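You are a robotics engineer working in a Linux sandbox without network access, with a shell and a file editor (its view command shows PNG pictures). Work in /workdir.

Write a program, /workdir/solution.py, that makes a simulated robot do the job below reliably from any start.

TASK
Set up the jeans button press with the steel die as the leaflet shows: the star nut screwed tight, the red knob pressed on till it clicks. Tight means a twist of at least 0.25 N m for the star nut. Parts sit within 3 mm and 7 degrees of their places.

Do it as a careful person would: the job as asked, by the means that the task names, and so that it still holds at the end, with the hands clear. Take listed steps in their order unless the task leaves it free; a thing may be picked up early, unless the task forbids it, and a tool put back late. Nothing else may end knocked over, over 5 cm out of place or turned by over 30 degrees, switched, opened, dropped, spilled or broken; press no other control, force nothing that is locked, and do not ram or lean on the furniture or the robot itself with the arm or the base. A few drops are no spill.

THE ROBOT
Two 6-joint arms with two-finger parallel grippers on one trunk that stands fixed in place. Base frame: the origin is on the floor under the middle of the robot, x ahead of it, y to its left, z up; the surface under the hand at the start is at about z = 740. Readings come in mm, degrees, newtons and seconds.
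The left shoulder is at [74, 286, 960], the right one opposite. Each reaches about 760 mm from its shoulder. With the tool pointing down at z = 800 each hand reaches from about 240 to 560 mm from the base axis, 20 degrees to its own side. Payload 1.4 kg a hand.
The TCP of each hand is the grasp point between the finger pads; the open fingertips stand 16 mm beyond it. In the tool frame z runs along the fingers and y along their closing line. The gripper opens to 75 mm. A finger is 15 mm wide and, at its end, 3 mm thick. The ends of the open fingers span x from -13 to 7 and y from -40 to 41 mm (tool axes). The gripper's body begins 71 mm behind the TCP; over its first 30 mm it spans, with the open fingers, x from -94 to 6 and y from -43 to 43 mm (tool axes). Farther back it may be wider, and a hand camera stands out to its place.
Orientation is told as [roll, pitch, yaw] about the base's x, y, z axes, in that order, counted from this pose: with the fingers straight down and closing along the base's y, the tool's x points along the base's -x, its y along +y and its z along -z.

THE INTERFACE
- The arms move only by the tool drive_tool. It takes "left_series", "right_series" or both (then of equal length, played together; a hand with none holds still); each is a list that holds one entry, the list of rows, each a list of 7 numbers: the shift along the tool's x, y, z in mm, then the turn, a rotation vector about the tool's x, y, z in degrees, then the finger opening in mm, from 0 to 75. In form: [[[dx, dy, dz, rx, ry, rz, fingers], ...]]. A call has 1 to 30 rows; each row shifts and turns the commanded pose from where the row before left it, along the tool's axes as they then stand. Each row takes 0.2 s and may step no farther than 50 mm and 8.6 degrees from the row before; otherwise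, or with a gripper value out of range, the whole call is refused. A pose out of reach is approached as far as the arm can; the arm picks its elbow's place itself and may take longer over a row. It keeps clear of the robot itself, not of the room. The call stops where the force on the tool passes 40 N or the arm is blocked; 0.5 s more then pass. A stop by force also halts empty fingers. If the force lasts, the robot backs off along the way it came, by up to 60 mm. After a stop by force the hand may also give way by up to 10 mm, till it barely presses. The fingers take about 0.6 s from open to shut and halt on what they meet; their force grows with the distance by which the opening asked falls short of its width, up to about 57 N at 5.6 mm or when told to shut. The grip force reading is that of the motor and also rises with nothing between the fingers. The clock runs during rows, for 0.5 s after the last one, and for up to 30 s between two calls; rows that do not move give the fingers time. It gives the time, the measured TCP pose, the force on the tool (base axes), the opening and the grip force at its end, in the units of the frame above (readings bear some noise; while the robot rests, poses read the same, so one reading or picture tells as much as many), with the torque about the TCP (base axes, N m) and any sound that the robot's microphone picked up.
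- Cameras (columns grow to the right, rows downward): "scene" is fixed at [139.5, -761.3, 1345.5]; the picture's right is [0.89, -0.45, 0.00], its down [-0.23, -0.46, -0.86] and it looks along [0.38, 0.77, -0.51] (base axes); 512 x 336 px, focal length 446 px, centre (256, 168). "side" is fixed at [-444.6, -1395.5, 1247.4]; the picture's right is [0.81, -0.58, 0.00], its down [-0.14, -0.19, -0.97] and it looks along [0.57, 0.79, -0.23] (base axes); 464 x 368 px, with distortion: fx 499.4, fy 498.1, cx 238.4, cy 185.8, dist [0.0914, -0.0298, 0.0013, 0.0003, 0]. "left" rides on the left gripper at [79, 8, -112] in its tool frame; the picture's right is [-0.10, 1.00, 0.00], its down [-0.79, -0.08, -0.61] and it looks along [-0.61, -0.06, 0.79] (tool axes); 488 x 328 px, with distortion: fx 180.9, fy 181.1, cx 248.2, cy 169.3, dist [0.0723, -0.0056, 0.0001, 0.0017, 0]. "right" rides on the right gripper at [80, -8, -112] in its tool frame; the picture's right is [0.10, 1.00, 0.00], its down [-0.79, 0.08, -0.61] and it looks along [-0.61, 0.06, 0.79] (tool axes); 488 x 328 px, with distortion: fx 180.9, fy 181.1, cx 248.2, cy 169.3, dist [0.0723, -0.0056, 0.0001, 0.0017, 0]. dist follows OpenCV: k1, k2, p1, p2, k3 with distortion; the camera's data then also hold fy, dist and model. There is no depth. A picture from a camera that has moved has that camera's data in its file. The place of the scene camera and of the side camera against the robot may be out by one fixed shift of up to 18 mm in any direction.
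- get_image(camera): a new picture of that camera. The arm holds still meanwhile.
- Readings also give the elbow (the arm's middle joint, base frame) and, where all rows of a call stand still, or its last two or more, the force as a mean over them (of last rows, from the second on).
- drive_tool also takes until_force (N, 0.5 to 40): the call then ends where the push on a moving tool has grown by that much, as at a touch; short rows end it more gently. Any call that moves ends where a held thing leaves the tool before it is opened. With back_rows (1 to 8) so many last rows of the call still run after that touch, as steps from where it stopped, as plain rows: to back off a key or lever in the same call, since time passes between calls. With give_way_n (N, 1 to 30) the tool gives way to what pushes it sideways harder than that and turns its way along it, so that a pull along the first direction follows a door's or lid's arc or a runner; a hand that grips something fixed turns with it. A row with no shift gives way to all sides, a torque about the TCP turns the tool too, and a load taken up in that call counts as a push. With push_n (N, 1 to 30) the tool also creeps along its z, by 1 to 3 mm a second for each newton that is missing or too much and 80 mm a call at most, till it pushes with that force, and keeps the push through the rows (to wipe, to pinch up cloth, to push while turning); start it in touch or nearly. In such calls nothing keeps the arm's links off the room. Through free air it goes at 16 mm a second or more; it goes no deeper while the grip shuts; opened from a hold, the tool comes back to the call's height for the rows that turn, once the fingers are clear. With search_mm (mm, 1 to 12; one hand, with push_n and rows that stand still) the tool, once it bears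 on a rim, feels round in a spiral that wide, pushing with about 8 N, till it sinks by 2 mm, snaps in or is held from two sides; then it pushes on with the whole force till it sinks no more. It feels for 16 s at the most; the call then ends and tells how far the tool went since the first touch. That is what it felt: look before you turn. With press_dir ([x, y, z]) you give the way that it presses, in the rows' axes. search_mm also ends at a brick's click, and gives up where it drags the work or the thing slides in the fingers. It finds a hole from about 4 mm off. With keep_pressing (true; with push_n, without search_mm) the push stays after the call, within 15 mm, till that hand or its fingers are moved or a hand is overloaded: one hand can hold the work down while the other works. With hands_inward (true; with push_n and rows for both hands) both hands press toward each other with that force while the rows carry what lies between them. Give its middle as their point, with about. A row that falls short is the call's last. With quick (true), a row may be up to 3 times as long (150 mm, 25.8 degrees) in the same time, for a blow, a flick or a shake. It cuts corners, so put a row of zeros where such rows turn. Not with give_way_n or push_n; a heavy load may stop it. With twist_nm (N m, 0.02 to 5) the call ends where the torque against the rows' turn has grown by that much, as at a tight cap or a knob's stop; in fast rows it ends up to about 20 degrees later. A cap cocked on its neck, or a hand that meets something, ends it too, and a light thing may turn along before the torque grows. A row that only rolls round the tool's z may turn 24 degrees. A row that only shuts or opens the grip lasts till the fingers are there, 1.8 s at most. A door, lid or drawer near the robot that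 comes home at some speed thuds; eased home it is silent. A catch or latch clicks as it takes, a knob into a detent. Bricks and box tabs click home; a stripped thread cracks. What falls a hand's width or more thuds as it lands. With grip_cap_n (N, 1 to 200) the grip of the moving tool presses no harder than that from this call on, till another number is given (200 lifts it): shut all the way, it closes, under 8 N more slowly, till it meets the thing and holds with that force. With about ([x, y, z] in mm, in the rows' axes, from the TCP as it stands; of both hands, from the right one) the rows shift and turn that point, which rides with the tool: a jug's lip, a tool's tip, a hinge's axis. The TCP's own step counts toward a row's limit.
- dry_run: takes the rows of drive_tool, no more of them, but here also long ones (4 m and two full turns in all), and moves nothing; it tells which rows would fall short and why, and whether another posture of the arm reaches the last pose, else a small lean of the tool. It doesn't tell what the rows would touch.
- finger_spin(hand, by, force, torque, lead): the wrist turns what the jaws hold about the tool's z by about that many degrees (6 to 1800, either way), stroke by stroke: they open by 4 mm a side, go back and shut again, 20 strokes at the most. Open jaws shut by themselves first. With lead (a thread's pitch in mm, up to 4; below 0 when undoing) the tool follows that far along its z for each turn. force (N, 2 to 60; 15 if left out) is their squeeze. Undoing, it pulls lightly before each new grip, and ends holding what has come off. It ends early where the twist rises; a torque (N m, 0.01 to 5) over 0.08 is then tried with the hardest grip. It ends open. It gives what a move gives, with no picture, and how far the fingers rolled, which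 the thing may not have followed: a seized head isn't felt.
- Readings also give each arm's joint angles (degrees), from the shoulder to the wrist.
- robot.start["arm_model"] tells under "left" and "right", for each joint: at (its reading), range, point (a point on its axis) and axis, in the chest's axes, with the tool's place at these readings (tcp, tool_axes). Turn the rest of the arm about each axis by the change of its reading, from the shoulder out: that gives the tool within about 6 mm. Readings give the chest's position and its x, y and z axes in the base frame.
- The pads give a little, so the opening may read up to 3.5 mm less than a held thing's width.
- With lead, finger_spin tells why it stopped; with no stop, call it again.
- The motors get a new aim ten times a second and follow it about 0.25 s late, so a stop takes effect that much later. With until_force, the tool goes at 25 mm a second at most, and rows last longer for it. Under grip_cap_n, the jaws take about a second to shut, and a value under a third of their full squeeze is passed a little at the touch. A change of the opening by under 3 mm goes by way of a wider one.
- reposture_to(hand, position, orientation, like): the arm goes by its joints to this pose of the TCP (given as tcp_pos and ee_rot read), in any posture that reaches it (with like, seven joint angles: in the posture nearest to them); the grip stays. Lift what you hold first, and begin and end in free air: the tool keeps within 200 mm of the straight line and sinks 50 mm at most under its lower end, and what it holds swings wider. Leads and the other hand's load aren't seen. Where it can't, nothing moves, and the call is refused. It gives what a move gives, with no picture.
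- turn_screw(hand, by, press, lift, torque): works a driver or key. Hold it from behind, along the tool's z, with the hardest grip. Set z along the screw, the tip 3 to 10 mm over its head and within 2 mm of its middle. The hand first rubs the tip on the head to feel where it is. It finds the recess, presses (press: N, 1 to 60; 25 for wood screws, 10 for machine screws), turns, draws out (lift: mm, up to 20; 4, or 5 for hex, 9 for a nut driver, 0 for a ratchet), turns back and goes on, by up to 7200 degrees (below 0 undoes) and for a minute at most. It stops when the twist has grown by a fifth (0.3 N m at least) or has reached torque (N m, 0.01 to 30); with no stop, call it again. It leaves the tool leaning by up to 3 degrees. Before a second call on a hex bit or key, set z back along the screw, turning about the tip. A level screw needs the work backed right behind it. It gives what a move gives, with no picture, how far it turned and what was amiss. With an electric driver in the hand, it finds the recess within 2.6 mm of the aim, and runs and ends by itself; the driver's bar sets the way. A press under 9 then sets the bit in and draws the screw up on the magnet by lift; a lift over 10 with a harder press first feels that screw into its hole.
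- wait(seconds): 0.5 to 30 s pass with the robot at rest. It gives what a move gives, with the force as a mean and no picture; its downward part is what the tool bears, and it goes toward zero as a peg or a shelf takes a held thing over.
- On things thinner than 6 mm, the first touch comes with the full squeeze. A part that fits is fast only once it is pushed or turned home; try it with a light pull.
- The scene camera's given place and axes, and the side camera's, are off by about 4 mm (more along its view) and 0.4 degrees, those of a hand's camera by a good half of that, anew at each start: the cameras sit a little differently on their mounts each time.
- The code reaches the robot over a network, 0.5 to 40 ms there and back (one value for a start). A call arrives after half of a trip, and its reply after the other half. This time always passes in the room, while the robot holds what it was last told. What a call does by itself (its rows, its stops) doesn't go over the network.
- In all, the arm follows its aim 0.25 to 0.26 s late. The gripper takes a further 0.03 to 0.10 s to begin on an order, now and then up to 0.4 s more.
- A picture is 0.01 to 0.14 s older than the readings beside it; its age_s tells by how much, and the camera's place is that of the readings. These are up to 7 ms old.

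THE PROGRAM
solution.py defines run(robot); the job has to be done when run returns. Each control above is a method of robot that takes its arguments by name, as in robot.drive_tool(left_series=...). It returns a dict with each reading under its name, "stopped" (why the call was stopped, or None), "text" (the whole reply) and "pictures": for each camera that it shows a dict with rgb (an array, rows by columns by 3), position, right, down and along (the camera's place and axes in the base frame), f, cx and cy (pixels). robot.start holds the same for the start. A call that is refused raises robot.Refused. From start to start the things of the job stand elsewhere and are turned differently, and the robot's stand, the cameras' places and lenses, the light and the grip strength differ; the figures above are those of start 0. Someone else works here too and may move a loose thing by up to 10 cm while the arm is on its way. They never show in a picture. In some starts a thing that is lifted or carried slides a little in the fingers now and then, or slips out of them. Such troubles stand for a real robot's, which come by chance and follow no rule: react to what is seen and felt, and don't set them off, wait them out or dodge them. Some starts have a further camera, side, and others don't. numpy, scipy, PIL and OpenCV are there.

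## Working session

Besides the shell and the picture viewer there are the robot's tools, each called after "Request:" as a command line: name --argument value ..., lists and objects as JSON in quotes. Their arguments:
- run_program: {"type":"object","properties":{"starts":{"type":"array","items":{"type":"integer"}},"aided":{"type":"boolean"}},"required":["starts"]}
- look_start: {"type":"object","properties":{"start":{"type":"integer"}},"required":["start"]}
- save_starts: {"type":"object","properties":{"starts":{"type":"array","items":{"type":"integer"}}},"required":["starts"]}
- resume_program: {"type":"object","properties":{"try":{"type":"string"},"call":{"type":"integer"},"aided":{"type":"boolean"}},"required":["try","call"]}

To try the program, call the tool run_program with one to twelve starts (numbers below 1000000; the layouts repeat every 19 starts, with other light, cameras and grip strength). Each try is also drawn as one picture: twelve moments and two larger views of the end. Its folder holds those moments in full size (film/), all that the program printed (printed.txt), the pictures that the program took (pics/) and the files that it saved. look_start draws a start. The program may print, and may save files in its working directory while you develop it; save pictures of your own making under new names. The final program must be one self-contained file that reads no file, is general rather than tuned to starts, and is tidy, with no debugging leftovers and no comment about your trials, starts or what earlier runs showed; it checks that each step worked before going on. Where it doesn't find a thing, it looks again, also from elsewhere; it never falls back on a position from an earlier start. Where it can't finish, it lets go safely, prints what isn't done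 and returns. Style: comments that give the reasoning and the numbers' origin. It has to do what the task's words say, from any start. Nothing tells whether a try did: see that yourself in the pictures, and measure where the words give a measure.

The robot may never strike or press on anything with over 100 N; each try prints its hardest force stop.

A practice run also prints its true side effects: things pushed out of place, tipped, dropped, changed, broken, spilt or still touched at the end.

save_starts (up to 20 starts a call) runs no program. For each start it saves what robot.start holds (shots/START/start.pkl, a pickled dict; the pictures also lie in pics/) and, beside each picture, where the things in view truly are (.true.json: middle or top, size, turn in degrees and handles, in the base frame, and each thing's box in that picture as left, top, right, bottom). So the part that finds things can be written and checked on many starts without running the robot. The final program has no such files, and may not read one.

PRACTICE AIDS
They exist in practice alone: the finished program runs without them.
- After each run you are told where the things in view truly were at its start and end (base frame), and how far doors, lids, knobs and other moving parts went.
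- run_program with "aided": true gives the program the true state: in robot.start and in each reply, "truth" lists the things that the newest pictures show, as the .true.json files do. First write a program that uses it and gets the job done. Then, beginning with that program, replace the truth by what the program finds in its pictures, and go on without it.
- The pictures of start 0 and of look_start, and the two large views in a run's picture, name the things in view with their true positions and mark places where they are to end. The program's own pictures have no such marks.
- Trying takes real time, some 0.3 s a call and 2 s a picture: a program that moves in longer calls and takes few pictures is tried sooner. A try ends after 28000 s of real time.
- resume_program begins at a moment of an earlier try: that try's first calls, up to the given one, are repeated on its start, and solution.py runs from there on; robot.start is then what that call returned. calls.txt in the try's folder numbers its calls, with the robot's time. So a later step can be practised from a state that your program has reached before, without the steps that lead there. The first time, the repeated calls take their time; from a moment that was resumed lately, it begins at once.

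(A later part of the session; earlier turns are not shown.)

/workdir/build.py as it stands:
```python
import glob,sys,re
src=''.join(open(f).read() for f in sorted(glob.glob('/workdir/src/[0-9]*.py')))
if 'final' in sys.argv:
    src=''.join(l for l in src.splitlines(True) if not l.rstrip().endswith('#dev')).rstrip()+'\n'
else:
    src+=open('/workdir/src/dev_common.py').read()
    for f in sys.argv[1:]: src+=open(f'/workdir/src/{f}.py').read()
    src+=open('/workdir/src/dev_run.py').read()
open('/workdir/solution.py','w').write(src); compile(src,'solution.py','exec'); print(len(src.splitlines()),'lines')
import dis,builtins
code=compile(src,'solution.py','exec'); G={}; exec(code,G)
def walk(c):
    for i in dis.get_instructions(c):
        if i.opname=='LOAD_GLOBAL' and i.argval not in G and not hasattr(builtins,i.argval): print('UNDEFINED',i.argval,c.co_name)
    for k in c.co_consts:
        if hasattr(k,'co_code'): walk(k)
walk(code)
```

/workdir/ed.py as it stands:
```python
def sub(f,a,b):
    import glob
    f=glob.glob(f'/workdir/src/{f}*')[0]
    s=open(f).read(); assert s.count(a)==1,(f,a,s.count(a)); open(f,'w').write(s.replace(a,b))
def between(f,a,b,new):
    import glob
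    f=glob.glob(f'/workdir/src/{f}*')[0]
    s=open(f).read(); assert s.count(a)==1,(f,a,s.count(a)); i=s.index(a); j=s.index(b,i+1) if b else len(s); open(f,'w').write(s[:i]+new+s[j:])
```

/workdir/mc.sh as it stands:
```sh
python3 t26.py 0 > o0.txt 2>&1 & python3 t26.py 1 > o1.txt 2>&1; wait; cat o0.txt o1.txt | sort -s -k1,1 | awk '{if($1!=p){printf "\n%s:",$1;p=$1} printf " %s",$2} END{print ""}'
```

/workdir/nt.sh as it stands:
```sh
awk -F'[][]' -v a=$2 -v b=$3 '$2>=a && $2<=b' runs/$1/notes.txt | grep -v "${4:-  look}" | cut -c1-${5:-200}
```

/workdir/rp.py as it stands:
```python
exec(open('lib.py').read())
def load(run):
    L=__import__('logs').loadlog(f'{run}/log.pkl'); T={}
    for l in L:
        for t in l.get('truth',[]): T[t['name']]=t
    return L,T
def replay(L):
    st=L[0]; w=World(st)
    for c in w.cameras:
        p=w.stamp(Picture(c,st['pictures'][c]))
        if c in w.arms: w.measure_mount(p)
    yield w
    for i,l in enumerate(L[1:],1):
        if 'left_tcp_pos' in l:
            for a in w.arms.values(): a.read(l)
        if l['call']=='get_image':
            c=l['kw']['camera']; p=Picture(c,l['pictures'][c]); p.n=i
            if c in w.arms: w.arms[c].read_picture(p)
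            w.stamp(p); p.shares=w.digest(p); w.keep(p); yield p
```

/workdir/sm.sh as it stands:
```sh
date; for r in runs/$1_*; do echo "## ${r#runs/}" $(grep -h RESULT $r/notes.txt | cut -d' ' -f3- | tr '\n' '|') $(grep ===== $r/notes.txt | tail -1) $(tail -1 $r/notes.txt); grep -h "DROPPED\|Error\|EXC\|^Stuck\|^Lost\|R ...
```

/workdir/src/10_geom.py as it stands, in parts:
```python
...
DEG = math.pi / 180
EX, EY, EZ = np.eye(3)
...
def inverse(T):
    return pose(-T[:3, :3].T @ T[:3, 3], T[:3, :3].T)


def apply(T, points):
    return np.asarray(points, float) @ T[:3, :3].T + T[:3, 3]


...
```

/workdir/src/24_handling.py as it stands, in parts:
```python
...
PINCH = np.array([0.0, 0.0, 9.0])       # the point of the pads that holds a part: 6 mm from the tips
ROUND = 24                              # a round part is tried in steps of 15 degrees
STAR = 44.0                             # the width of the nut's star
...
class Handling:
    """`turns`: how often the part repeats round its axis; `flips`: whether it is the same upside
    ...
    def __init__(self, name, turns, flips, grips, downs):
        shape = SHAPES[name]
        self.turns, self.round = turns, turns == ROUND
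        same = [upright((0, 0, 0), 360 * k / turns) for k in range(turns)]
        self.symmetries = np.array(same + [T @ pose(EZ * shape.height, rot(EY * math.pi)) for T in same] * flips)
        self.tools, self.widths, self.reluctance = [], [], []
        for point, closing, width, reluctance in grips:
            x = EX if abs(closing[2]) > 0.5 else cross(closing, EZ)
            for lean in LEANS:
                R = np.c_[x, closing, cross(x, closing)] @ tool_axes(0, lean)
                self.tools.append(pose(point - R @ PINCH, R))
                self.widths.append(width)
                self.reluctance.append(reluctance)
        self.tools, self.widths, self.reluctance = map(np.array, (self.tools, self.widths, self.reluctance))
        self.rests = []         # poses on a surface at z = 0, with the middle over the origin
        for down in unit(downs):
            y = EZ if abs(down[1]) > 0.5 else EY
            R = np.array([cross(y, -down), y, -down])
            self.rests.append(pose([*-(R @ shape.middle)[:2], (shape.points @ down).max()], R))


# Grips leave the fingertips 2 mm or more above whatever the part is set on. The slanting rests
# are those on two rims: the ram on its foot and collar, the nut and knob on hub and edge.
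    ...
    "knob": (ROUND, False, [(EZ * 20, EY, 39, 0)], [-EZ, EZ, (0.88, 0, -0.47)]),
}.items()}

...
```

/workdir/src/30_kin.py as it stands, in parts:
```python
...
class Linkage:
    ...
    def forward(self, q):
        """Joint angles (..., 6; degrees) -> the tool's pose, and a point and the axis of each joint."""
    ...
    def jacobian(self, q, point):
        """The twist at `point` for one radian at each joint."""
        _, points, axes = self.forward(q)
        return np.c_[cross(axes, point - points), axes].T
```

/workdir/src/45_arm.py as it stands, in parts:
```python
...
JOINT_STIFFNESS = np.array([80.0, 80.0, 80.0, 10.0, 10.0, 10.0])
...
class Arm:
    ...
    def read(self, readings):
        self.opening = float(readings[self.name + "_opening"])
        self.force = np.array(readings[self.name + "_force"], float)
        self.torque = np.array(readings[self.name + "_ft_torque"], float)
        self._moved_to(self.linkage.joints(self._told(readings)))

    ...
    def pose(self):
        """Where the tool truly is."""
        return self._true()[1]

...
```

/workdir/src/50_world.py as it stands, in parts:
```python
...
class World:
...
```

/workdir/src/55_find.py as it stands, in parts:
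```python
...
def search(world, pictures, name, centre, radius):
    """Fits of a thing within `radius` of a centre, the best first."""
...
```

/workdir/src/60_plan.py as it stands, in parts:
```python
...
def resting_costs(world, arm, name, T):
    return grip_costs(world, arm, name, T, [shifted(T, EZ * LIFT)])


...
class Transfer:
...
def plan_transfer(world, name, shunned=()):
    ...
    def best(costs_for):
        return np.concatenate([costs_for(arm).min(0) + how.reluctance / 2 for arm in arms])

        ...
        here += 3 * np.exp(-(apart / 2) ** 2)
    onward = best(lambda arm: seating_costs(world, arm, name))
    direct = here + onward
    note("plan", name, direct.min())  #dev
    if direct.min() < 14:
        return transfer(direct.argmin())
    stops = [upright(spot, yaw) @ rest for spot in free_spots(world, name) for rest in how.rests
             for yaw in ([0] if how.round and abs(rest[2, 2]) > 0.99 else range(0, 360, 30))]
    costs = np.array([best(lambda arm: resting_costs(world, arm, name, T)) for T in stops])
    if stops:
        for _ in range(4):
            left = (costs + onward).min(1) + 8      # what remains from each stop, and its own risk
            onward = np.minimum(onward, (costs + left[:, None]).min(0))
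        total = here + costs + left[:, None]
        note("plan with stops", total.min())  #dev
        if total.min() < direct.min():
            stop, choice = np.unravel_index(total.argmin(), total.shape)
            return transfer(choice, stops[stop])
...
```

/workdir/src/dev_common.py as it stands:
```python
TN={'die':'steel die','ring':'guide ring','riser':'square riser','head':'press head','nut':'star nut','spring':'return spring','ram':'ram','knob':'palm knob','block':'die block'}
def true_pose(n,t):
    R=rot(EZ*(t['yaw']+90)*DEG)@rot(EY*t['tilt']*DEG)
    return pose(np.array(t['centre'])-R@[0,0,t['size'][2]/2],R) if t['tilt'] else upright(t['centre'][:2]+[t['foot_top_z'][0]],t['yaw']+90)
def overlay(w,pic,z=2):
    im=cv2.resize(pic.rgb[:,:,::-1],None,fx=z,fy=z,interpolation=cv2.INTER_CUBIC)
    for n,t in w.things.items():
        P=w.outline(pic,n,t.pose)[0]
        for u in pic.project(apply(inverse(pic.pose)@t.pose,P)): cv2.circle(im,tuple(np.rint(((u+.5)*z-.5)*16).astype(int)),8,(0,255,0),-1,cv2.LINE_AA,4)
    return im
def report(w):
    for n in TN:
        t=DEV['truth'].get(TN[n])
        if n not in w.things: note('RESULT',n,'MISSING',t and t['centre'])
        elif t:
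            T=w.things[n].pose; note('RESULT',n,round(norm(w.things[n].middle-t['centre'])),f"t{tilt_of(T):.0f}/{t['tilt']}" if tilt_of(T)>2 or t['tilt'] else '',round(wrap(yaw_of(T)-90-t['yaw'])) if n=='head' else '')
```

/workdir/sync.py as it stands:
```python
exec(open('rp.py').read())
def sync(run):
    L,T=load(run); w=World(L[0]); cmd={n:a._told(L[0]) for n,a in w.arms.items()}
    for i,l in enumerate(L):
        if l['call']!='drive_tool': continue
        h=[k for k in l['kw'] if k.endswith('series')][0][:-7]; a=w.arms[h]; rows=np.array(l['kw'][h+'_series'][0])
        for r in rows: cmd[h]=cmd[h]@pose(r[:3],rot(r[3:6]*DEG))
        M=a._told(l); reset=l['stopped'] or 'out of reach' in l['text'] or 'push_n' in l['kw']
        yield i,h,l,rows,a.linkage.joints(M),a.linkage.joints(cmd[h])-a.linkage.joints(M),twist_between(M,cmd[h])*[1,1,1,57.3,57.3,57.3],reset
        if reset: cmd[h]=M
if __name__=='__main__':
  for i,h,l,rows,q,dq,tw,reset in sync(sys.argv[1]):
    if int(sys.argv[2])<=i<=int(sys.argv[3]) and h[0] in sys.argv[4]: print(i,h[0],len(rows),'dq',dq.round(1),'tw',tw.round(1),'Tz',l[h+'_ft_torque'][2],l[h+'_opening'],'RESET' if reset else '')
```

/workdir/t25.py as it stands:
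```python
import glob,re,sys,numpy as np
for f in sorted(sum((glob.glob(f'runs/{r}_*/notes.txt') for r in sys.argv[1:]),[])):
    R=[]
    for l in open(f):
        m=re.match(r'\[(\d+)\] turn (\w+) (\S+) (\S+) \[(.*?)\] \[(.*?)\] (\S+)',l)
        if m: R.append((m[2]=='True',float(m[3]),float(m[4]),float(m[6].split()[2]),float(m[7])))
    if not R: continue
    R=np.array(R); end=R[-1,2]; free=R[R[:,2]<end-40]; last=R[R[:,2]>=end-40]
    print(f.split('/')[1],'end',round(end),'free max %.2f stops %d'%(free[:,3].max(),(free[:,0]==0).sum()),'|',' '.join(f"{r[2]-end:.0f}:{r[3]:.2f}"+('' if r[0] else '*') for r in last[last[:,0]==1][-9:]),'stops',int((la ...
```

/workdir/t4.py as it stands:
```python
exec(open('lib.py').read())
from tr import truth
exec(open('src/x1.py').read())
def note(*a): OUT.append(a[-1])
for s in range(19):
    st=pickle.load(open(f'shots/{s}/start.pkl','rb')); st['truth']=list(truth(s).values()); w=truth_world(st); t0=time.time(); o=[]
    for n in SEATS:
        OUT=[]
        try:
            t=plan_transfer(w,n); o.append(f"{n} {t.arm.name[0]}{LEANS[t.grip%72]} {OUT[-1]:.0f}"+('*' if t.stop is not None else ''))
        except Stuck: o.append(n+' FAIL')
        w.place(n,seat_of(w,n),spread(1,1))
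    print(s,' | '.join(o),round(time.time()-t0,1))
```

```bash
cd /workdir && cat > e.py <<'EOF'
from ed import *
sub('24','''                self.tools.append(pose(point - R @ PINCH, R))
                self.widths.append(width)
                self.reluctance.append(reluctance)
''','''                self.tools.append(pose(point - R @ PINCH, R))
                self.widths.append(width)
                # Nothing wider than the grip may come between the fingers, whose web slopes back at 45 degrees.
                px, py, pz = apply(inverse(self.tools[-1]), shape.points).T
                between = (px < 10) & (pz < 18) & (pz - px < 24)
                self.reluctance.append(math.inf if (between & (np.abs(py) > width / 2 + 1.5)).any() else reluctance)
''')
between('24','# Grips leave the fingertips','}.items()}','''# The first grips leave the fingertips 2 mm or more above whatever the part is set on; the others serve
# to turn or fetch a part that has fallen. The slanting rests are those on two rims: the ram on its
# foot and collar, the nut and knob on hub and edge.
HANDLING = {name: Handling(name, *how) for name, how in {
    "die": (ROUND, False, [(EZ * 21.5, EY, 22, 0), (EZ * 13.5, EY, 22, 1), (EZ * 13, EZ, 26, 6)], [-EZ, EX, EZ]),
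    "ring": (ROUND, True, [(EZ * 12.5, EY, 32, 0), (EZ * 9, EZ, 18, 6)], [-EZ, EX]),
    "riser": (4, True, [(EZ * 37, EY, 32, 0), (EZ * 44, EY, 32, 2), (EZ * 25.5, EZ, 51, 6)], [-EZ, EX]),
    "head": (1, False, [(EZ * 14, s * axis, width, 0) for axis, width in ((EY, 36), (EZ, 28)) for s in (1, -1)],
             [-EZ, EZ, EY, -EY, EX, -EX]),
    "nut": (ROUND, False, [(EZ * 15, EY, STAR, 0), (EZ * 11.5, EY, STAR, 2), (EZ * 9, EY, STAR, 6)],
            [-EZ, EZ, (0.65, 0, -0.76), EX]),
    "spring": (ROUND, True, [(EZ * 21, EY, 18, 0)], [-EZ, EX]),
    "ram": (ROUND, False, [(EZ * 68, EY, 24, 0), (EZ * 35, EY, 12, 6)], [-EZ, (1, 0, -0.097), EZ]),
    "knob": (ROUND, False, [(EZ * 20, EY, 39, 0)], [-EZ, EZ, (0.88, 0, -0.47), EX]),
''')
sub('60','''    costs = np.array([best(lambda arm: resting_costs(world, arm, name, T)) for T in stops])
''','''    # A stop just like the part's present pose would get it nowhere.
    stops = [T for T in stops if np.abs((T - world.things[name].pose @ how.symmetries) / [0.3, 0.3, 0.3, 25]).max((1, 2)).min() > 1]
    costs = np.array([best(lambda arm: resting_costs(world, arm, name, T)) for T in stops])
''')
EOF
python3 e.py && python3 build.py && ONLY=die1,die2,knob1,knob2,knob3,nut1,nut3,ram1,ring1,riser1,spring1 N=12 sh mc.sh | sed 's/k[0-9]*s\([0-9]*\)([^)]*)\([0-9]\)/\2/g'; python3 t4.py | grep '\*\|FAIL\|^9\|^12'
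```

```text
2398 lines

die1: 28>14 19 11 28>20>11 20>10 32>10 32>13 14 22>12 35>22>2 33>24 k11s13(514,-95)FAIL
die2: 51>25 46>13 61>23>11 52>24 51>42>14 50>24 40>19>10 36>11 37>11 52>39>10 47>10 53>43>14
knob1: 18>4 18>4 18>3 18>4 18>3 18>3 18>3 18>3 18>3 18>4 18>3 18>4
knob2: 2 2 4 2 2 2 2 4 4 3 4 4
knob3: 5 4 9 12>2 k8s8(503,-90)FAIL 5 5 15>3 4 17>4 5 6
nut1: 26>4 25>4 26>4 26>4 28>4 27>4 26>4 25>4 25>4 25>4 26>4 25>4
nut3: 4 4 10>1 3 13>5 13>4 3 11>2 13>4 6 6 5
ram1: 3 6 9 4 6 12 12 40>4 13 6 3 9
ring1: 8 12 7 18 13>5 6 6 19 20>7 9 14>5 6
riser1: 10 7 9 6 4 8 k1s3(671,8)FAIL 11 19>4 17>4 5 16>6
spring1: 9 10 10 7 11 10 7 12 11 7 7 9
1 die l0 2 | ring l15 1 | riser l10 1 | head l-5 10* | nut l5 0 | spring l0 0 | ram l10 0 | knob l10 0 2.6
2 die l5 2 | ring l5 1 | riser r40 3 | head l-5 10* | nut l30 2 | spring r20 1 | ram r30 1 | knob r25 1 7.8
3 die r0 2 | ring l15 1 | riser l45 4 | head l5 10* | nut r35 2 | spring r15 0 | ram l25 1 | knob r20 1 4.1
5 die r0 2 | ring r5 1 | riser l35 3 | head l15 10* | nut r35 2 | spring r30 1 | ram r20 1 | knob r20 1 5.9
9 die l-140 55* | ring r5 1 | riser l35 3 | head l30 2 | nut r35 2 | spring l20 1 | ram l30 1 | knob r20 1 11.3
10 die l0 2 | ring l0 0 | riser l25 1 | head l15 11* | nut l25 1 | spring l30 1 | ram l20 1 | knob l20 2 8.7
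12 die r-65 25* | ring r0 0 | riser l30 2 | head r25 1 | nut r20 1 | spring r10 0 | ram r20 1 | knob r15 0 14.9
```

Request:
run_program --starts '[28,31,11,13,14,16]' --aided true

```text
start 28: the program ran to its end; ended at 864 s after 603 calls; force stops 0; side effects: none; picture: runs/020_start28/film.png
truly, at the start (base frame, mm): steel die middle [496.0, -121.0, 753.0], turned -107.0 degrees; guide ring middle [353.0, -84.0, 749.0], turned 15.0 degrees; square riser middle [484.0, 188.0, 765.0], turned 96.0 degrees; press head middle [387.0, 181.0, 754.0], turned -146.0 degrees; return spring middle [460.0, 80.0, 754.0], turned -33.0 degrees; ram middle [592.0, 63.0, 783.0], turned 83.0 degrees; star nut middle [378.0, -2.0, 750.0], turned 13.0 degrees; palm knob middle [286.0, -104.0, 756.0], turned -46.0 degrees; eyelet die middle [480.0, -165.0, 771.0], turned -90.0 degrees; die block middle [480.0, -165.0, 755.0], turned -90.0 degrees; yellow t-shirt middle [406.0, -386.0, 761.0], its own corners (two of the hem, then the upper outer ends) [[339.0, -349.0, 742.0], [456.0, -471.0, 742.0], [464.0, -439.0, 780.0], [356.0, -282.0, 741.0]], the middle of its top edge [503.0, -405.0, 744.0], 24% lying open
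truly, at the end (base frame, mm): steel die middle [465.0, -20.0, 761.0], turned 73.0 degrees; guide ring middle [465.0, -20.0, 769.0], turned 69.0 degrees; square riser middle [541.0, -20.0, 785.0], turned 90.0 degrees; press head middle [503.0, -20.0, 824.0], turned -90.0 degrees; return spring middle [465.0, -20.0, 847.0], turned -40.0 degrees; ram middle [465.0, -20.0, 840.0], turned 66.0 degrees; star nut middle [541.0, -20.0, 848.0], turned -26.0 degrees; palm knob middle [465.0, -20.0, 890.0], turned -55.0 degrees; yellow t-shirt middle [406.0, -386.0, 761.0], its own corners (two of the hem, then the upper outer ends) [[339.0, -349.0, 742.0], [456.0, -471.0, 742.0], [464.0, -439.0, 780.0], [356.0, -282.0, 741.0]], the middle of its top edge [503.0, -405.0, 744.0], 24% lying open; eyelet die middle [480.0, -166.0, 771.0], turned -90.0 degrees; die block middle [480.0, -166.0, 755.0], turned -90.0 degrees
The press is set up.

start 31: the program ran to its end; ended at 826 s after 569 calls; force stops 0; side effects: none; picture: runs/020_start31/film.png
truly, at the start (base frame, mm): steel die middle [579.0, -50.0, 751.0], turned 87.0 degrees; guide ring middle [308.0, 30.0, 749.0], turned 138.0 degrees; square riser middle [470.0, 211.0, 765.0], turned 133.0 degrees; press head middle [440.0, 103.0, 754.0], turned -5.0 degrees; return spring middle [548.0, -178.0, 754.0], turned 85.0 degrees; ram middle [315.0, -245.0, 783.0], turned -68.0 degrees; star nut middle [283.0, -134.0, 750.0], turned -11.0 degrees; palm knob middle [529.0, -271.0, 756.0], turned -89.0 degrees; eyelet die middle [430.0, -165.0, 771.0], turned -90.0 degrees; die block middle [430.0, -165.0, 755.0], turned -90.0 degrees; yellow t-shirt middle [356.0, -387.0, 761.0], its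 own corners (two of the hem, then the upper outer ends) [[289.0, -349.0, 742.0], [406.0, -472.0, 742.0], [414.0, -439.0, 780.0], [306.0, -282.0, 741.0]], the middle of its top edge [453.0, -406.0, 744.0], 24% lying open
truly, at the end (base frame, mm): steel die middle [415.0, -20.0, 761.0], turned 79.0 degrees; guide ring middle [415.0, -20.0, 769.0], turned 93.0 degrees; square riser middle [491.0, -20.0, 785.0], turned -180.0 degrees; press head middle [453.0, -21.0, 824.0], turned -90.0 degrees; return spring middle [415.0, -20.0, 847.0], turned 104.0 degrees; ram middle [415.0, -21.0, 840.0], turned -50.0 degrees; star nut middle [491.0, -20.0, 848.0], turned -11.0 degrees; palm knob middle [415.0, -21.0, 890.0], turned -59.0 degrees; yellow t-shirt middle [356.0, -387.0, 761.0], its own corners (two of the hem, then the upper outer ends) [[289.0, -349.0, 742.0], [406.0, -472.0, 742.0], [414.0, -439.0, 780.0], [306.0, -282.0, 741.0]], the middle of its top edge [453.0, -406.0, 744.0], 24% lying open; eyelet die middle [430.0, -165.0, 771.0], turned -90.0 degrees; die block middle [430.0, -165.0, 755.0], turned -90.0 degrees
Trying again: the spring does not show in its place.
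The press is set up.

start 11: the program ran to its end; ended at 731 s after 519 calls; force stops 0; side effects: none; picture: runs/020_start11/film.png
truly, at the start (base frame, mm): steel die middle [452.0, -31.0, 773.0], turned -49.0 degrees; guide ring middle [519.0, -249.0, 749.0], turned -124.0 degrees; square riser middle [504.0, 113.0, 765.0], turned 174.0 degrees; press head middle [415.0, 178.0, 754.0], turned -79.0 degrees; return spring middle [432.0, 69.0, 754.0], turned 25.0 degrees; ram middle [594.0, 70.0, 783.0], turned 111.0 degrees; star nut middle [333.0, 71.0, 750.0], turned 63.0 degrees; palm knob middle [310.0, -53.0, 756.0], turned 119.0 degrees; eyelet die middle [430.0, -165.0, 771.0], turned -90.0 degrees; die block middle [430.0, -165.0, 755.0], turned -90.0 degrees; yellow t-shirt middle [356.0, -387.0, 761.0], its own corners (two of the hem, then the upper outer ends) [[289.0, -349.0, 742.0], [406.0, -472.0, 742.0], [414.0, -439.0, 780.0], [306.0, -282.0, 741.0]], the middle of its top edge [453.0, -406.0, 744.0], 24% lying open
truly, at the end (base frame, mm): steel die middle [415.0, -20.0, 761.0], turned -71.0 degrees; guide ring middle [415.0, -20.0, 769.0], turned -70.0 degrees; square riser middle [491.0, -20.0, 785.0], turned 180.0 degrees; press head middle [453.0, -20.0, 824.0], turned -90.0 degrees; return spring middle [415.0, -20.0, 847.0], turned 31.0 degrees; ram middle [415.0, -21.0, 840.0], turned 93.0 degrees; star nut middle [491.0, -20.0, 848.0], turned 6.0 degrees; palm knob middle [415.0, -21.0, 890.0], turned 140.0 degrees; yellow t-shirt middle [356.0, -387.0, 761.0], its own corners (two of the hem, then the upper outer ends) [[289.0, -349.0, 742.0], [406.0, -472.0, 742.0], [414.0, -439.0, 780.0],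 [306.0, -282.0, 741.0]], the middle of its top edge [453.0, -406.0, 744.0], 24% lying open; eyelet die middle [430.0, -165.0, 771.0], turned -90.0 degrees; die block middle [430.0, -165.0, 755.0], turned -90.0 degrees
The press is set up.

start 13: the program ran to its end; ended at 779 s after 550 calls; force stops 0; side effects: none; picture: runs/020_start13/film.png
truly, at the start (base frame, mm): steel die middle [514.0, -95.0, 753.0], turned -59.0 degrees; guide ring middle [571.0, -184.0, 749.0], turned -166.0 degrees; square riser middle [552.0, 166.0, 765.0], turned -4.0 degrees; press head middle [406.0, 127.0, 754.0], turned -160.0 degrees; return spring middle [319.0, -177.0, 754.0], turned 130.0 degrees; ram middle [433.0, -237.0, 783.0], turned 83.0 degrees; star nut middle [377.0, 22.0, 750.0], turned 29.0 degrees; palm knob middle [544.0, 88.0, 756.0], turned 45.0 degrees; eyelet die middle [447.0, -134.0, 771.0], turned -96.0 degrees; die block middle [447.0, -134.0, 755.0], turned -96.0 degrees; yellow t-shirt middle [406.0, -387.0, 761.0], its own corners (two of the hem, then the upper outer ends) [[339.0, -349.0, 742.0], [456.0, -472.0, 742.0], [464.0, -439.0, 780.0], [356.0, -282.0, 741.0]], the middle of its top edge [503.0, -406.0, 744.0], 24% lying open
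truly, at the end (base frame, mm): steel die middle [465.0, -20.0, 761.0], turned -51.0 degrees; guide ring middle [465.0, -20.0, 769.0], turned -156.0 degrees; square riser middle [541.0, -20.0, 785.0], turned 0.0 degrees; press head middle [503.0, -20.0, 824.0], turned -90.0 degrees; return spring middle [465.0, -20.0, 847.0], turned 131.0 degrees; ram middle [466.0, -20.0, 840.0], turned 110.0 degrees; star nut middle [541.0, -20.0, 848.0], turned 16.0 degrees; palm knob middle [465.0, -20.0, 890.0], turned 30.0 degrees; yellow t-shirt middle [406.0, -387.0, 761.0], its own corners (two of the hem, then the upper outer ends) [[339.0, -349.0, 742.0], [456.0, -472.0, 742.0], [464.0, -439.0, 780.0], [356.0, -282.0, 741.0]], the middle of its top edge [503.0, -406.0, 744.0], 24% lying open; eyelet die middle [447.0, -134.0, 771.0], turned -96.0 degrees; die block middle [447.0, -134.0, 755.0], turned -96.0 degrees
Trying again: the ring does not show in its place.
The press is set up.

start 14: the program ran to its end; ended at 775 s after 492 calls; force stops 0; side effects: none; picture: runs/020_start14/film.png
truly, at the start (base frame, mm): steel die middle [339.0, -128.0, 753.0], turned -116.0 degrees; guide ring middle [557.0, -21.0, 749.0], turned 114.0 degrees; square riser middle [397.0, 210.0, 765.0], turned -40.0 degrees; press head middle [411.0, 127.0, 754.0], turned -111.0 degrees; return spring middle [511.0, 149.0, 754.0], turned 54.0 degrees; ram middle [353.0, -188.0, 783.0], turned 173.0 degrees; star nut middle [270.0, 27.0, 750.0], turned -133.0 degrees; palm knob middle [245.0, -119.0, 756.0], turned 14.0 degrees; eyelet die middle [436.0, -103.0, 771.0], turned -92.0 degrees; die block middle [436.0, -103.0, 755.0], turned -92.0 degrees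; yellow t-shirt middle [356.0, -337.0, 761.0], its own corners (two of the hem, then the upper outer ends) [[289.0, -299.0, 742.0], [406.0, -422.0, 742.0], [414.0, -389.0, 780.0], [306.0, -232.0, 741.0]], the middle of its top edge [453.0, -356.0, 744.0], 24% lying open; leaflet middle [704.0, 62.0, 873.0], turned -86.0 degrees
truly, at the end (base frame, mm): steel die middle [415.0, 30.0, 761.0], turned -49.0 degrees; guide ring middle [415.0, 30.0, 769.0], turned 138.0 degrees; square riser middle [491.0, 30.0, 785.0], turned 0.0 degrees; press head middle [453.0, 30.0, 824.0], turned -90.0 degrees; return spring middle [415.0, 30.0, 847.0], turned 46.0 degrees; ram middle [415.0, 30.0, 840.0], turned -157.0 degrees; star nut middle [491.0, 30.0, 848.0], turned -131.0 degrees; palm knob middle [414.0, 30.0, 890.0], turned 44.0 degrees; yellow t-shirt middle [356.0, -337.0, 761.0], its own corners (two of the hem, then the upper outer ends) [[289.0, -299.0, 742.0], [406.0, -422.0, 742.0], [414.0, -389.0, 780.0], [306.0, -232.0, 741.0]], the middle of its top edge [453.0, -356.0, 744.0], 24% lying open; eyelet die middle [436.0, -103.0, 771.0], turned -92.0 degrees; die block middle [436.0, -103.0, 755.0], turned -92.0 degrees
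Trying again: the die does not show in its place.
The press is set up.

start 16: the program ran to its end; ended at 765 s after 517 calls; force stops 0; side effects: none; picture: runs/020_start16/film.png
truly, at the start (base frame, mm): steel die middle [593.0, -47.0, 753.0], turned 31.0 degrees; guide ring middle [308.0, -3.0, 749.0], turned 39.0 degrees; square riser middle [489.0, 84.0, 765.0], turned 104.0 degrees; press head middle [363.0, 100.0, 754.0], turned -52.0 degrees; return spring middle [280.0, -54.0, 754.0], turned -28.0 degrees; ram middle [492.0, -248.0, 783.0], turned -95.0 degrees; star nut middle [441.0, 203.0, 750.0], turned 48.0 degrees; palm knob middle [280.0, -131.0, 756.0], turned -61.0 degrees; eyelet die middle [430.0, -165.0, 771.0], turned -90.0 degrees; die block middle [430.0, -165.0, 755.0], turned -90.0 degrees; yellow t-shirt middle [356.0, -387.0, 761.0], its own corners (two of the hem, then the upper outer ends) [[289.0, -349.0, 742.0], [406.0, -472.0, 742.0], [414.0, -439.0, 780.0], [306.0, -282.0, 741.0]], the middle of its top edge [453.0, -406.0, 744.0], 24% lying open
truly, at the end (base frame, mm): steel die middle [415.0, -20.0, 761.0], turned 31.0 degrees; guide ring middle [416.0, -20.0, 769.0], turned -27.0 degrees; square riser middle [491.0, -20.0, 785.0], turned 90.0 degrees; press head middle [453.0, -20.0, 824.0], turned -90.0 degrees; return spring middle [416.0, -20.0, 847.0], turned -20.0 degrees; ram middle [416.0, -20.0, 840.0], turned -66.0 degrees; star nut middle [491.0, -20.0, 848.0], turned 5.0 degrees; palm knob middle [416.0, -21.0, 890.0], turned -41.0 degrees; yellow t-shirt middle [356.0, -387.0, 761.0], its own corners (two of the hem, then the upper outer ends) [[289.0, -349.0, 742.0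], [406.0, -472.0, 742.0], [414.0, -439.0, 780.0], [306.0, -282.0, 741.0]], the middle of its top edge [453.0, -406.0, 744.0], 24% lying open; eyelet die middle [430.0, -165.0, 771.0], turned -90.0 degrees; die block middle [430.0, -165.0, 755.0], turned -90.0 degrees
Trying again: the spring does not show in its place.
The press is set up.
```

```bash
cd /workdir && sh sm.sh 020; python3 t25.py 020
```

```text
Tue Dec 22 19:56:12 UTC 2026
## 020_start11 die 3 |ring 2 |riser 2 |head 2 0|nut 2 |spring 2 |ram 2 |knob 2 |block 7 | [480] ===== knob {} [519] cpu 85 MB 337
## 020_start13 die 8 |ring 8 |riser 8 |head 7 0|nut 7 |spring 8 |ram 7 |knob 8 |block 10 | [515] ===== knob {} [550] cpu 86 MB 349
[113] EXC Lost('the ring does not show in its place') ([589.0, -125.0, 749.0], -163.0, 0, [740.0, 758.0], 0)
## 020_start14 die 1 |ring 2 |riser 2 |head 2 1|nut 1 |spring 3 |ram 1 |knob 1 |block 7 | [452] ===== knob {} [492] cpu 93 MB 348
[65] EXC Lost('the die does not show in its place') ([339.0, -128.0, 753.0], -116.0, 0, [740.0, 766.0], 0)
## 020_start16 die 5 |ring 5 |riser 4 |head 5 0|nut 4 |spring 5 |ram 4 |knob 5 |block 9 | [481] ===== knob {} [517] cpu 79 MB 345
[394] EXC Lost('the spring does not show in its place') ([280.0, -54.0, 754.0], -28.0, 0, [740.0, 768.0], 0)
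## 020_start28 die 2 t180/180 |ring 2 |riser 2 |head 2 0|nut 2 |spring 3 |ram 2 |knob 2 |block 7 | [566] ===== knob {} [603] cpu 95 MB 337
## 020_start31 die 4 t90/90 |ring 5 |riser 4 |head 4 0|nut 5 |spring 4 |ram 5 |knob 4 |block 9 | [533] ===== knob {} [569] cpu 97 MB 345
[449] EXC Lost('the spring does not show in its place') ([548.0, -178.0, 754.0], 85.0, 0, [740.0, 768.0], 0)
020_start11 end 1879 free max 0.12 stops 2 | -40:0.08 -33:0.05 -25:0.12 -16:0.01 -10:0.31 -8:0.39 -5:0.45 -2:0.53 0:0.80 stops 0
020_start13 end 1874 free max 0.16 stops 0 | -39:0.04 -32:0.11 -23:0.15 -16:0.20 -10:0.31 -7:0.43 -5:0.54 -2:0.63 0:0.78 stops 0
020_start14 end 1850 free max 0.14 stops 2 | -38:0.10 -30:0.09 -23:0.13 -16:0.23 -8:0.53 -5:0.63 -4:0.60 0:0.73 stops 0
020_start16 end 1865 free max 0.15 stops 0 | -35:0.19 -27:0.20 -18:-0.13 -12:0.23 -5:0.45 -2:0.63 0:0.74 stops 0
020_start28 end 1882 free max 0.13 stops 0 | -23:0.70 -20:0.42 -18:0.43 -15:0.54 -12:0.53 -9:0.38 -6:0.53 -4:0.47 0:1.14 stops 2
020_start31 end 1878 free max 0.18 stops 1 | -35:0.13 -28:0.24 -18:-0.08 -11:0.09 -5:0.58 -3:0.61 0:0.85 stops 0
```

```bash
cd /workdir && cat > t27.py <<'EOF'
import glob,re,sys,numpy as np
for f in sorted(sum((glob.glob(f'runs/{r}_*/notes.txt') for r in sys.argv[1:]),[])):
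    R=[]; on=False; y0=None
    for l in open(f):
        if '=====' in l: on='nut' in l.split()[2]
        if on and ' slid ' in l: y0=float(re.search(r'\], (\S+), \d+, \[',l)[1])
        m=re.match(r'\[(\d+)\] turn (\w+) (\S+) (\S+) \[(.*?)\] \[(.*?)\] (\S+) \(\[.*?\], (\S+),',l)
        if m: R.append((float(m[4]),float(m[6].split()[2]),float(m[8])))
    if not R: continue
    R=np.array(R); true=R[:,0]+((y0-R[:,2]-R[:,0]+180)%360-180); k=true>true[-1]-32
    print(f.split('/')[1],'count',round(R[-1,0]),'true',round(true[-1]),'|',' '.join(f'{a-1800:.0f}:{t:.2f}' for a,t in zip(true[k],R[k,1]))*(k.sum()<14))
EOF
python3 t27.py 018 019 020; sh nt.sh 020_start28 478 492 | grep turn | tail -12
```

```text
[481] turn True 8.0 1881.94 [ 1.7 -2.   3.2] [0.1  0.15 1.14] 39.7 ([541.0, -20.0, 848.0], -26.0, 0, [838.0, 859.0], 0)Traceback (most recent call last):
  File "/workdir/t27.py", line 11, in <module>
    print(f.split('/')[1],'count',round(R[-1,0]),'true',round(true[-1]),'|',' '.join(f'{a-1800:.0f}:{t:.2f}' for a,t in zip(true[k],R[k,1]))*(k.sum()<14))
                                                                            ~~~~~~~~~~~~~~~~~~~~~~~~~~~~~~~~~~~~~~~~~~~~~~~~~~~~~~~~~~~~~~~~^^~~~~~~~~~~~
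TypeError: can't multiply sequence by non-int of type 'numpy.bool'
```

```bash
cd /workdir && sed -i 's/\*(k.sum()<14)/*int(k.sum()<14)/' t27.py && python3 t27.py 018 019 020; sh nt.sh 020_start28 455 482 | grep "turn\|nut" | cut -c1-110 | tail -14
```

```text
018_start0 count 1889 true 1866 | 
018_start1 count 1848 true 1855 | 25:0.07 32:0.19 39:0.29 41:0.36 44:0.37 46:0.46 49:0.54 51:0.66 53:0.76 55:0.88
018_start10 count 1876 true 1869 | 
018_start12 count 1888 true 1859 | 
018_start9 count 1878 true 1871 | 
019_start2 count 1877 true 1864 | 
019_start3 count 1853 true 1860 | 31:0.10 38:0.17 46:0.32 48:0.46 51:0.52 53:0.60 56:0.63 58:0.27 58:0.82 60:0.80
019_start5 count 1851 true 1859 | 33:0.16 40:0.25 43:0.30 45:0.38 48:0.41 51:0.49 54:0.65 56:0.79 59:0.80
019_start6 count 1858 true 1860 | 36:0.15 44:0.28 50:0.33 52:-0.01 53:0.46 55:-0.02 56:0.46 57:-0.08 57:0.56 59:-0.12 59:0.79 60:0.04 60:1.24
019_start7 count 1882 true 1870 | 
019_start8 count 1877 true 1882 | 
020_start11 count 1879 true 1869 | 44:0.08 52:0.05 58:0.12 58:0.01 61:0.31 63:0.39 65:0.45 67:0.53 69:0.80
020_start13 count 1874 true 1858 | 27:0.11 35:0.15 42:0.20 48:0.31 51:0.43 53:0.54 55:0.63 58:0.78
020_start14 count 1850 true 1857 | 26:0.09 34:0.13 41:0.23 49:0.53 52:0.63 53:0.60 57:0.73
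020_start16 count 1865 true 1856 | 30:0.15 37:0.19 45:0.20 45:-0.13 47:0.23 53:0.45 54:0.63 56:0.74
020_start28 count 1882 true 1871 | 40:0.20 48:0.32 51:0.70 53:0.42 56:0.43 59:0.54 62:0.53 64:0.38 66:-0.13 66:0.53 68:0.08 68:0.47 71:1.14
020_start31 count 1878 true 1856 | 29:0.05 36:0.09 35:-0.05 42:0.13 48:0.24 48:-0.08 48:0.09 52:0.58 54:0.61 56:0.85
[463] turn True 8.0 1848.45 [ 2.1  1.1 -0.4] [-0.43  0.26  0.2 ] 37.7 ([541.0, -20.0, 848.0], 5.0, 0, [838.0, 
[464] turn True 8.0 1856.4 [-1.  -1.2  0.5] [-0.12 -0.05  0.32] 37.7 ([541.0, -20.0, 848.0], -3.0, 0, [838.0, 
[465] turn True 3 1859.13 [-4.3 -6.3  0.8] [ 0.31 -0.53  0.7 ] 37.7 ([541.0, -20.0, 848.0], -6.0, 0, [838.0, 8
[466] turn True 3 1861.58 [ 1.1 -1.3  1.4] [-0.15  0.16  0.42] 37.7 ([541.0, -20.0, 848.0], -8.0, 0, [838.0, 8
[467] turn True 3 1864.41 [ 0.5 -1.6 -0.4] [-0.22  0.16  0.43] 37.7 ([541.0, -20.0, 848.0], -11.0, 0, [838.0, 
[468] turn True 3 1867.15 [ 2.3 -1.5  0.5] [-0.13  0.26  0.54] 37.7 ([541.0, -20.0, 848.0], -14.0, 0, [838.0, 
[469] turn True 3 1870.37 [ 1.  -2.8  0.3] [-0.04  0.26  0.53] 37.7 ([541.0, -20.0, 848.0], -17.0, 0, [838.0, 
[470] turn True 3 1872.95 [ 0.5 -2.7  0.1] [-0.3   0.67  0.38] 37.7 ([541.0, -20.0, 848.0], -19.0, 0, [838.0, 
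[471] turn False 3 1874.85 [3.3 2.8 2.4] [-0.08 -0.01 -0.13] 37.7 ([541.0, -20.0, 848.0], -21.0, 0, [838.0, 85
[472] turn True 3 1875.56 [-1.7 -4.   2.5] [0.09 0.03 0.53] 37.8 ([541.0, -20.0, 848.0], -21.0, 0, [838.0, 859
[473] turn False 3 1877.22 [2.4 2.9 1.4] [ 0.01 -0.17  0.08] 38.0 ([541.0, -20.0, 848.0], -23.0, 0, [838.0, 85
[474] turn True 3 1878.22 [-0.9 -2.8  2.7] [0.03 0.27 0.47] 38.3 ([541.0, -20.0, 848.0], -23.0, 0, [838.0, 859
[478] nut 1878.22 [ 0. -0. -0.] ([541.0, -20.0, 848.0], -23.0, 0, [838.0, 859.0], 0)
[481] turn True 8.0 1881.94 [ 1.7 -2.   3.2] [0.1  0.15 1.14] 39.7 ([541.0, -20.0, 848.0], -26.0, 0, [838.0, 8
```

```bash
cd /workdir && cat > t28.py <<'EOF'
import sys; __name__='x'
exec(open('sync.py').read())
for i,h,l,rows,q,dq,tw,reset in sync(sys.argv[1]):
    if int(sys.argv[2])<=i<=int(sys.argv[3]): print(i,h[0],'q',q.round(0),'dq',dq.round(1),'T',l[h+'_ft_torque'],'RESET' if reset else '')
print(World(load(sys.argv[1])[0][0]).arms['right'].linkage.limits.T)
EOF
python3 t28.py runs/020_start28 459 481; grep -h strokes runs/020_*/notes.txt
```

```text
459 r q [29. 39. 91.  6. 87. -1.] dq [-0.1  0.4  1.   2.3  0.4  0.9] T [-0.27, 0.06, 0.08] 
460 r q [31. 38. 91.  6. 94.  5.] dq [-0.1  0.5  0.6  2.7  0.3  1.1] T [-0.45, 0.28, 0.05] 
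461 r q [ 33.  39.  90.   7. 100.  12.] dq [-0.1  0.6  0.4  3.   0.4  1.5] T [-0.66, 0.27, 0.1] 
462 r q [ 34.  40.  88.   9. 107.  19.] dq [-0.1  0.5  0.6  2.7 -0.   1.4] T [-0.15, 0.02, 0.13] 
463 r q [ 36.  41.  85.  13. 112.  26.] dq [0.  0.8 0.1 3.1 0.7 2.4] T [-0.43, 0.26, 0.2] 
464 r q [ 37.  43.  81.  19. 118.  33.] dq [0.1 0.7 0.1 2.9 0.5 2.4] T [-0.12, -0.05, 0.32] 
465 r q [ 37.  44.  79.  21. 120.  36.] dq [0.1 0.7 0.  2.9 0.7 2.7] T [0.31, -0.53, 0.7] 
466 r q [ 37.  45.  77.  24. 122.  39.] dq [ 0.2  1.  -0.4  3.3  1.1  3.2] T [-0.15, 0.16, 0.42] 
467 r q [ 38.  46.  74.  26. 123.  42.] dq [ 0.2  1.1 -0.5  3.3  1.1  3.4] T [-0.22, 0.16, 0.43] 
468 r q [ 38.  48.  72.  30. 125.  45.] dq [ 0.3  1.1 -0.6  3.3  1.3  3.7] T [-0.13, 0.26, 0.54] 
469 r q [ 38.  49.  68.  34. 126.  49.] dq [0.3 0.8 0.2 2.3 1.4 3.3] T [-0.04, 0.26, 0.53] 
470 r q [ 39.  51.  65.  38. 128.  52.] dq [0.4 0.8 0.1 2.3 1.6 3.9] T [-0.3, 0.67, 0.38] 
471 r q [ 39.  52.  62.  41. 128.  54.] dq [ 0.6  1.4 -0.9  3.5  2.1  5.3] T [-0.08, -0.01, -0.13] RESET
472 r q [ 39.  53.  60.  43. 128.  55.] dq [ 0.2  1.8 -1.   2.9  0.1  2.7] T [0.09, 0.03, 0.53] 
473 r q [ 39.  55.  55.  47. 129.  57.] dq [ 0.5  2.  -1.   3.   1.   4.3] T [0.01, -0.17, 0.08] RESET
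474 r q [ 39.  57.  52.  51. 129.  59.] dq [ 0.2  1.5 -0.3  1.9  0.   2.4] T [0.03, 0.27, 0.47] 
475 r q [ 39.  57.  52.  51. 129.  59.] dq [ 0.1  0.1 -0.   0.   0.1  0.2] T [-0.02, 0.12, 0.18] 
476 r q [ 39.  57.  52.  51. 128.  59.] dq [ 0.1  0.1 -0.1  0.   0.1  0.2] T [-0.03, 0.06, 0.02] 
477 r q [ 22.  57.  53.  51.  50. -58.] dq [-0.3  0.3 -0.4  0.4 -0.5 -0.5] T [-0.02, -0.04, -0.02] 
479 r q [ 21.  57.  52.  51.  49. -59.] dq [-0.2  0.5 -0.7  0.5 -0.4 -0.4] T [-0.01, 0.0, 0.0] 
480 r q [ 21.  57.  52.  51.  49. -59.] dq [-0.2  0.5 -0.8  0.6 -0.3 -0.3] T [-0.02, 0.01, 0.23] 
481 r q [ 21.  52.  64.  39.  50. -54.] dq [0.2 0.9 0.2 1.  3.5 5. ] T [0.1, 0.15, 1.14] 
[[-148.    -88.     25.75  -88.      2.   -118.  ]
 [ 173.    118.    175.     88.    178.    118.  ]]
[248] strokes right 104.99 30 135.0
[282] strokes left 14.85 40 105.0
[259] strokes left 45.19 30 150.0
[248] strokes left 30.04 35 135.0
[316] strokes right 89.94 45 120.0
[293] strokes left 30.26 40 135.0
```

```bash
cd /workdir && cat > t29.py <<'EOF'
import sys,re; __name__='x'
exec(open('sync.py').read())
for run in sorted(sum((glob.glob(f'runs/{r}*') for r in sys.argv[1:]),[])):
    calls={int(m[1]):float(m[2]) for l in open(run+'/notes.txt') if (m:=re.match(r'\[(\d+)\] turn \w+ \S+ (\S+)',l))}
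    w=World(load(run)[0][0]); o=[]; free=[]; end=max(calls.values())
    for i,h,l,rows,q,dq,tw,reset in sync(run):
        if i in calls and not reset:
            t=[t for t in l['truth'] if t['name']=='star nut'][0]
            J=w.arms[h].linkage.jacobian(q,apply(w.arms[h].linkage.forward(q)[0],PINCH)); J[:3]/=1000
            W=np.linalg.solve(J.T,JOINT_STIFFNESS*dq*DEG)
            if calls[i]>end-30: o.append(f"{l[h+'_ft_torque'][2]:.2f}/{-W[5]:.2f}")
            elif calls[i]<end-60: free.append(-W[5])
    print(run[5:],'free %.2f..%.2f'%(min(free),max(free)),' '.join(o[-11:]))
EOF
python3 t29.py 020 018_start1/../018_start1 019_start5 2>&1 | cut -c1-200
```

```text
018_start1/../018_start1 free -0.51..0.85 0.19/0.35 0.29/0.65 0.36/0.90 0.37/0.92 0.46/0.97 0.54/0.94 0.66/0.91 0.76/1.19 0.88/1.52
018_start1/../018_start10 free -0.03..3.94 0.59/2.02 0.53/2.26 0.68/1.49 0.67/2.06 0.66/1.65 0.66/2.16 0.67/1.72 0.60/1.73 0.63/1.94 0.76/1.59 0.77/1.60
018_start1/../018_start12 free -7.76..5.55 -0.15/0.59 -0.04/0.38 0.32/1.77 0.39/1.58 0.68/1.54 0.79/1.61 0.91/1.71
019_start5 free -2.85..6.03 0.16/0.42 0.25/0.78 0.30/0.85 0.38/1.21 0.41/1.33 0.49/1.43 0.65/1.40 0.79/1.55 0.80/1.98
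020_start11 free -1.43..2.70 0.12/1.34 0.01/0.60 0.31/0.90 0.39/2.01 0.45/2.13 0.53/1.61 0.80/1.89
020_start13 free -3.46..3.64 0.15/-1.11 0.20/-0.58 0.31/1.31 0.43/1.94 0.54/1.68 0.63/1.28 0.78/2.14
020_start14 free 0.12..3.88 0.13/0.42 0.23/1.14 0.53/0.88 0.63/1.00 0.60/1.95 0.73/1.15
020_start16 free -2.36..3.01 0.20/-0.46 -0.13/3.12 0.23/2.42 0.45/2.38 0.63/2.51 0.74/2.52
020_start28 free -0.19..6.28 0.32/1.22 0.70/1.38 0.42/2.26 0.43/2.67 0.54/3.04 0.53/1.61 0.38/2.03 0.53/4.86 0.47/3.61 1.14/0.67
020_start31 free 0.25..8.84 0.24/3.86 -0.08/1.76 0.09/1.63 0.58/1.95 0.61/1.74 0.85/1.75
```

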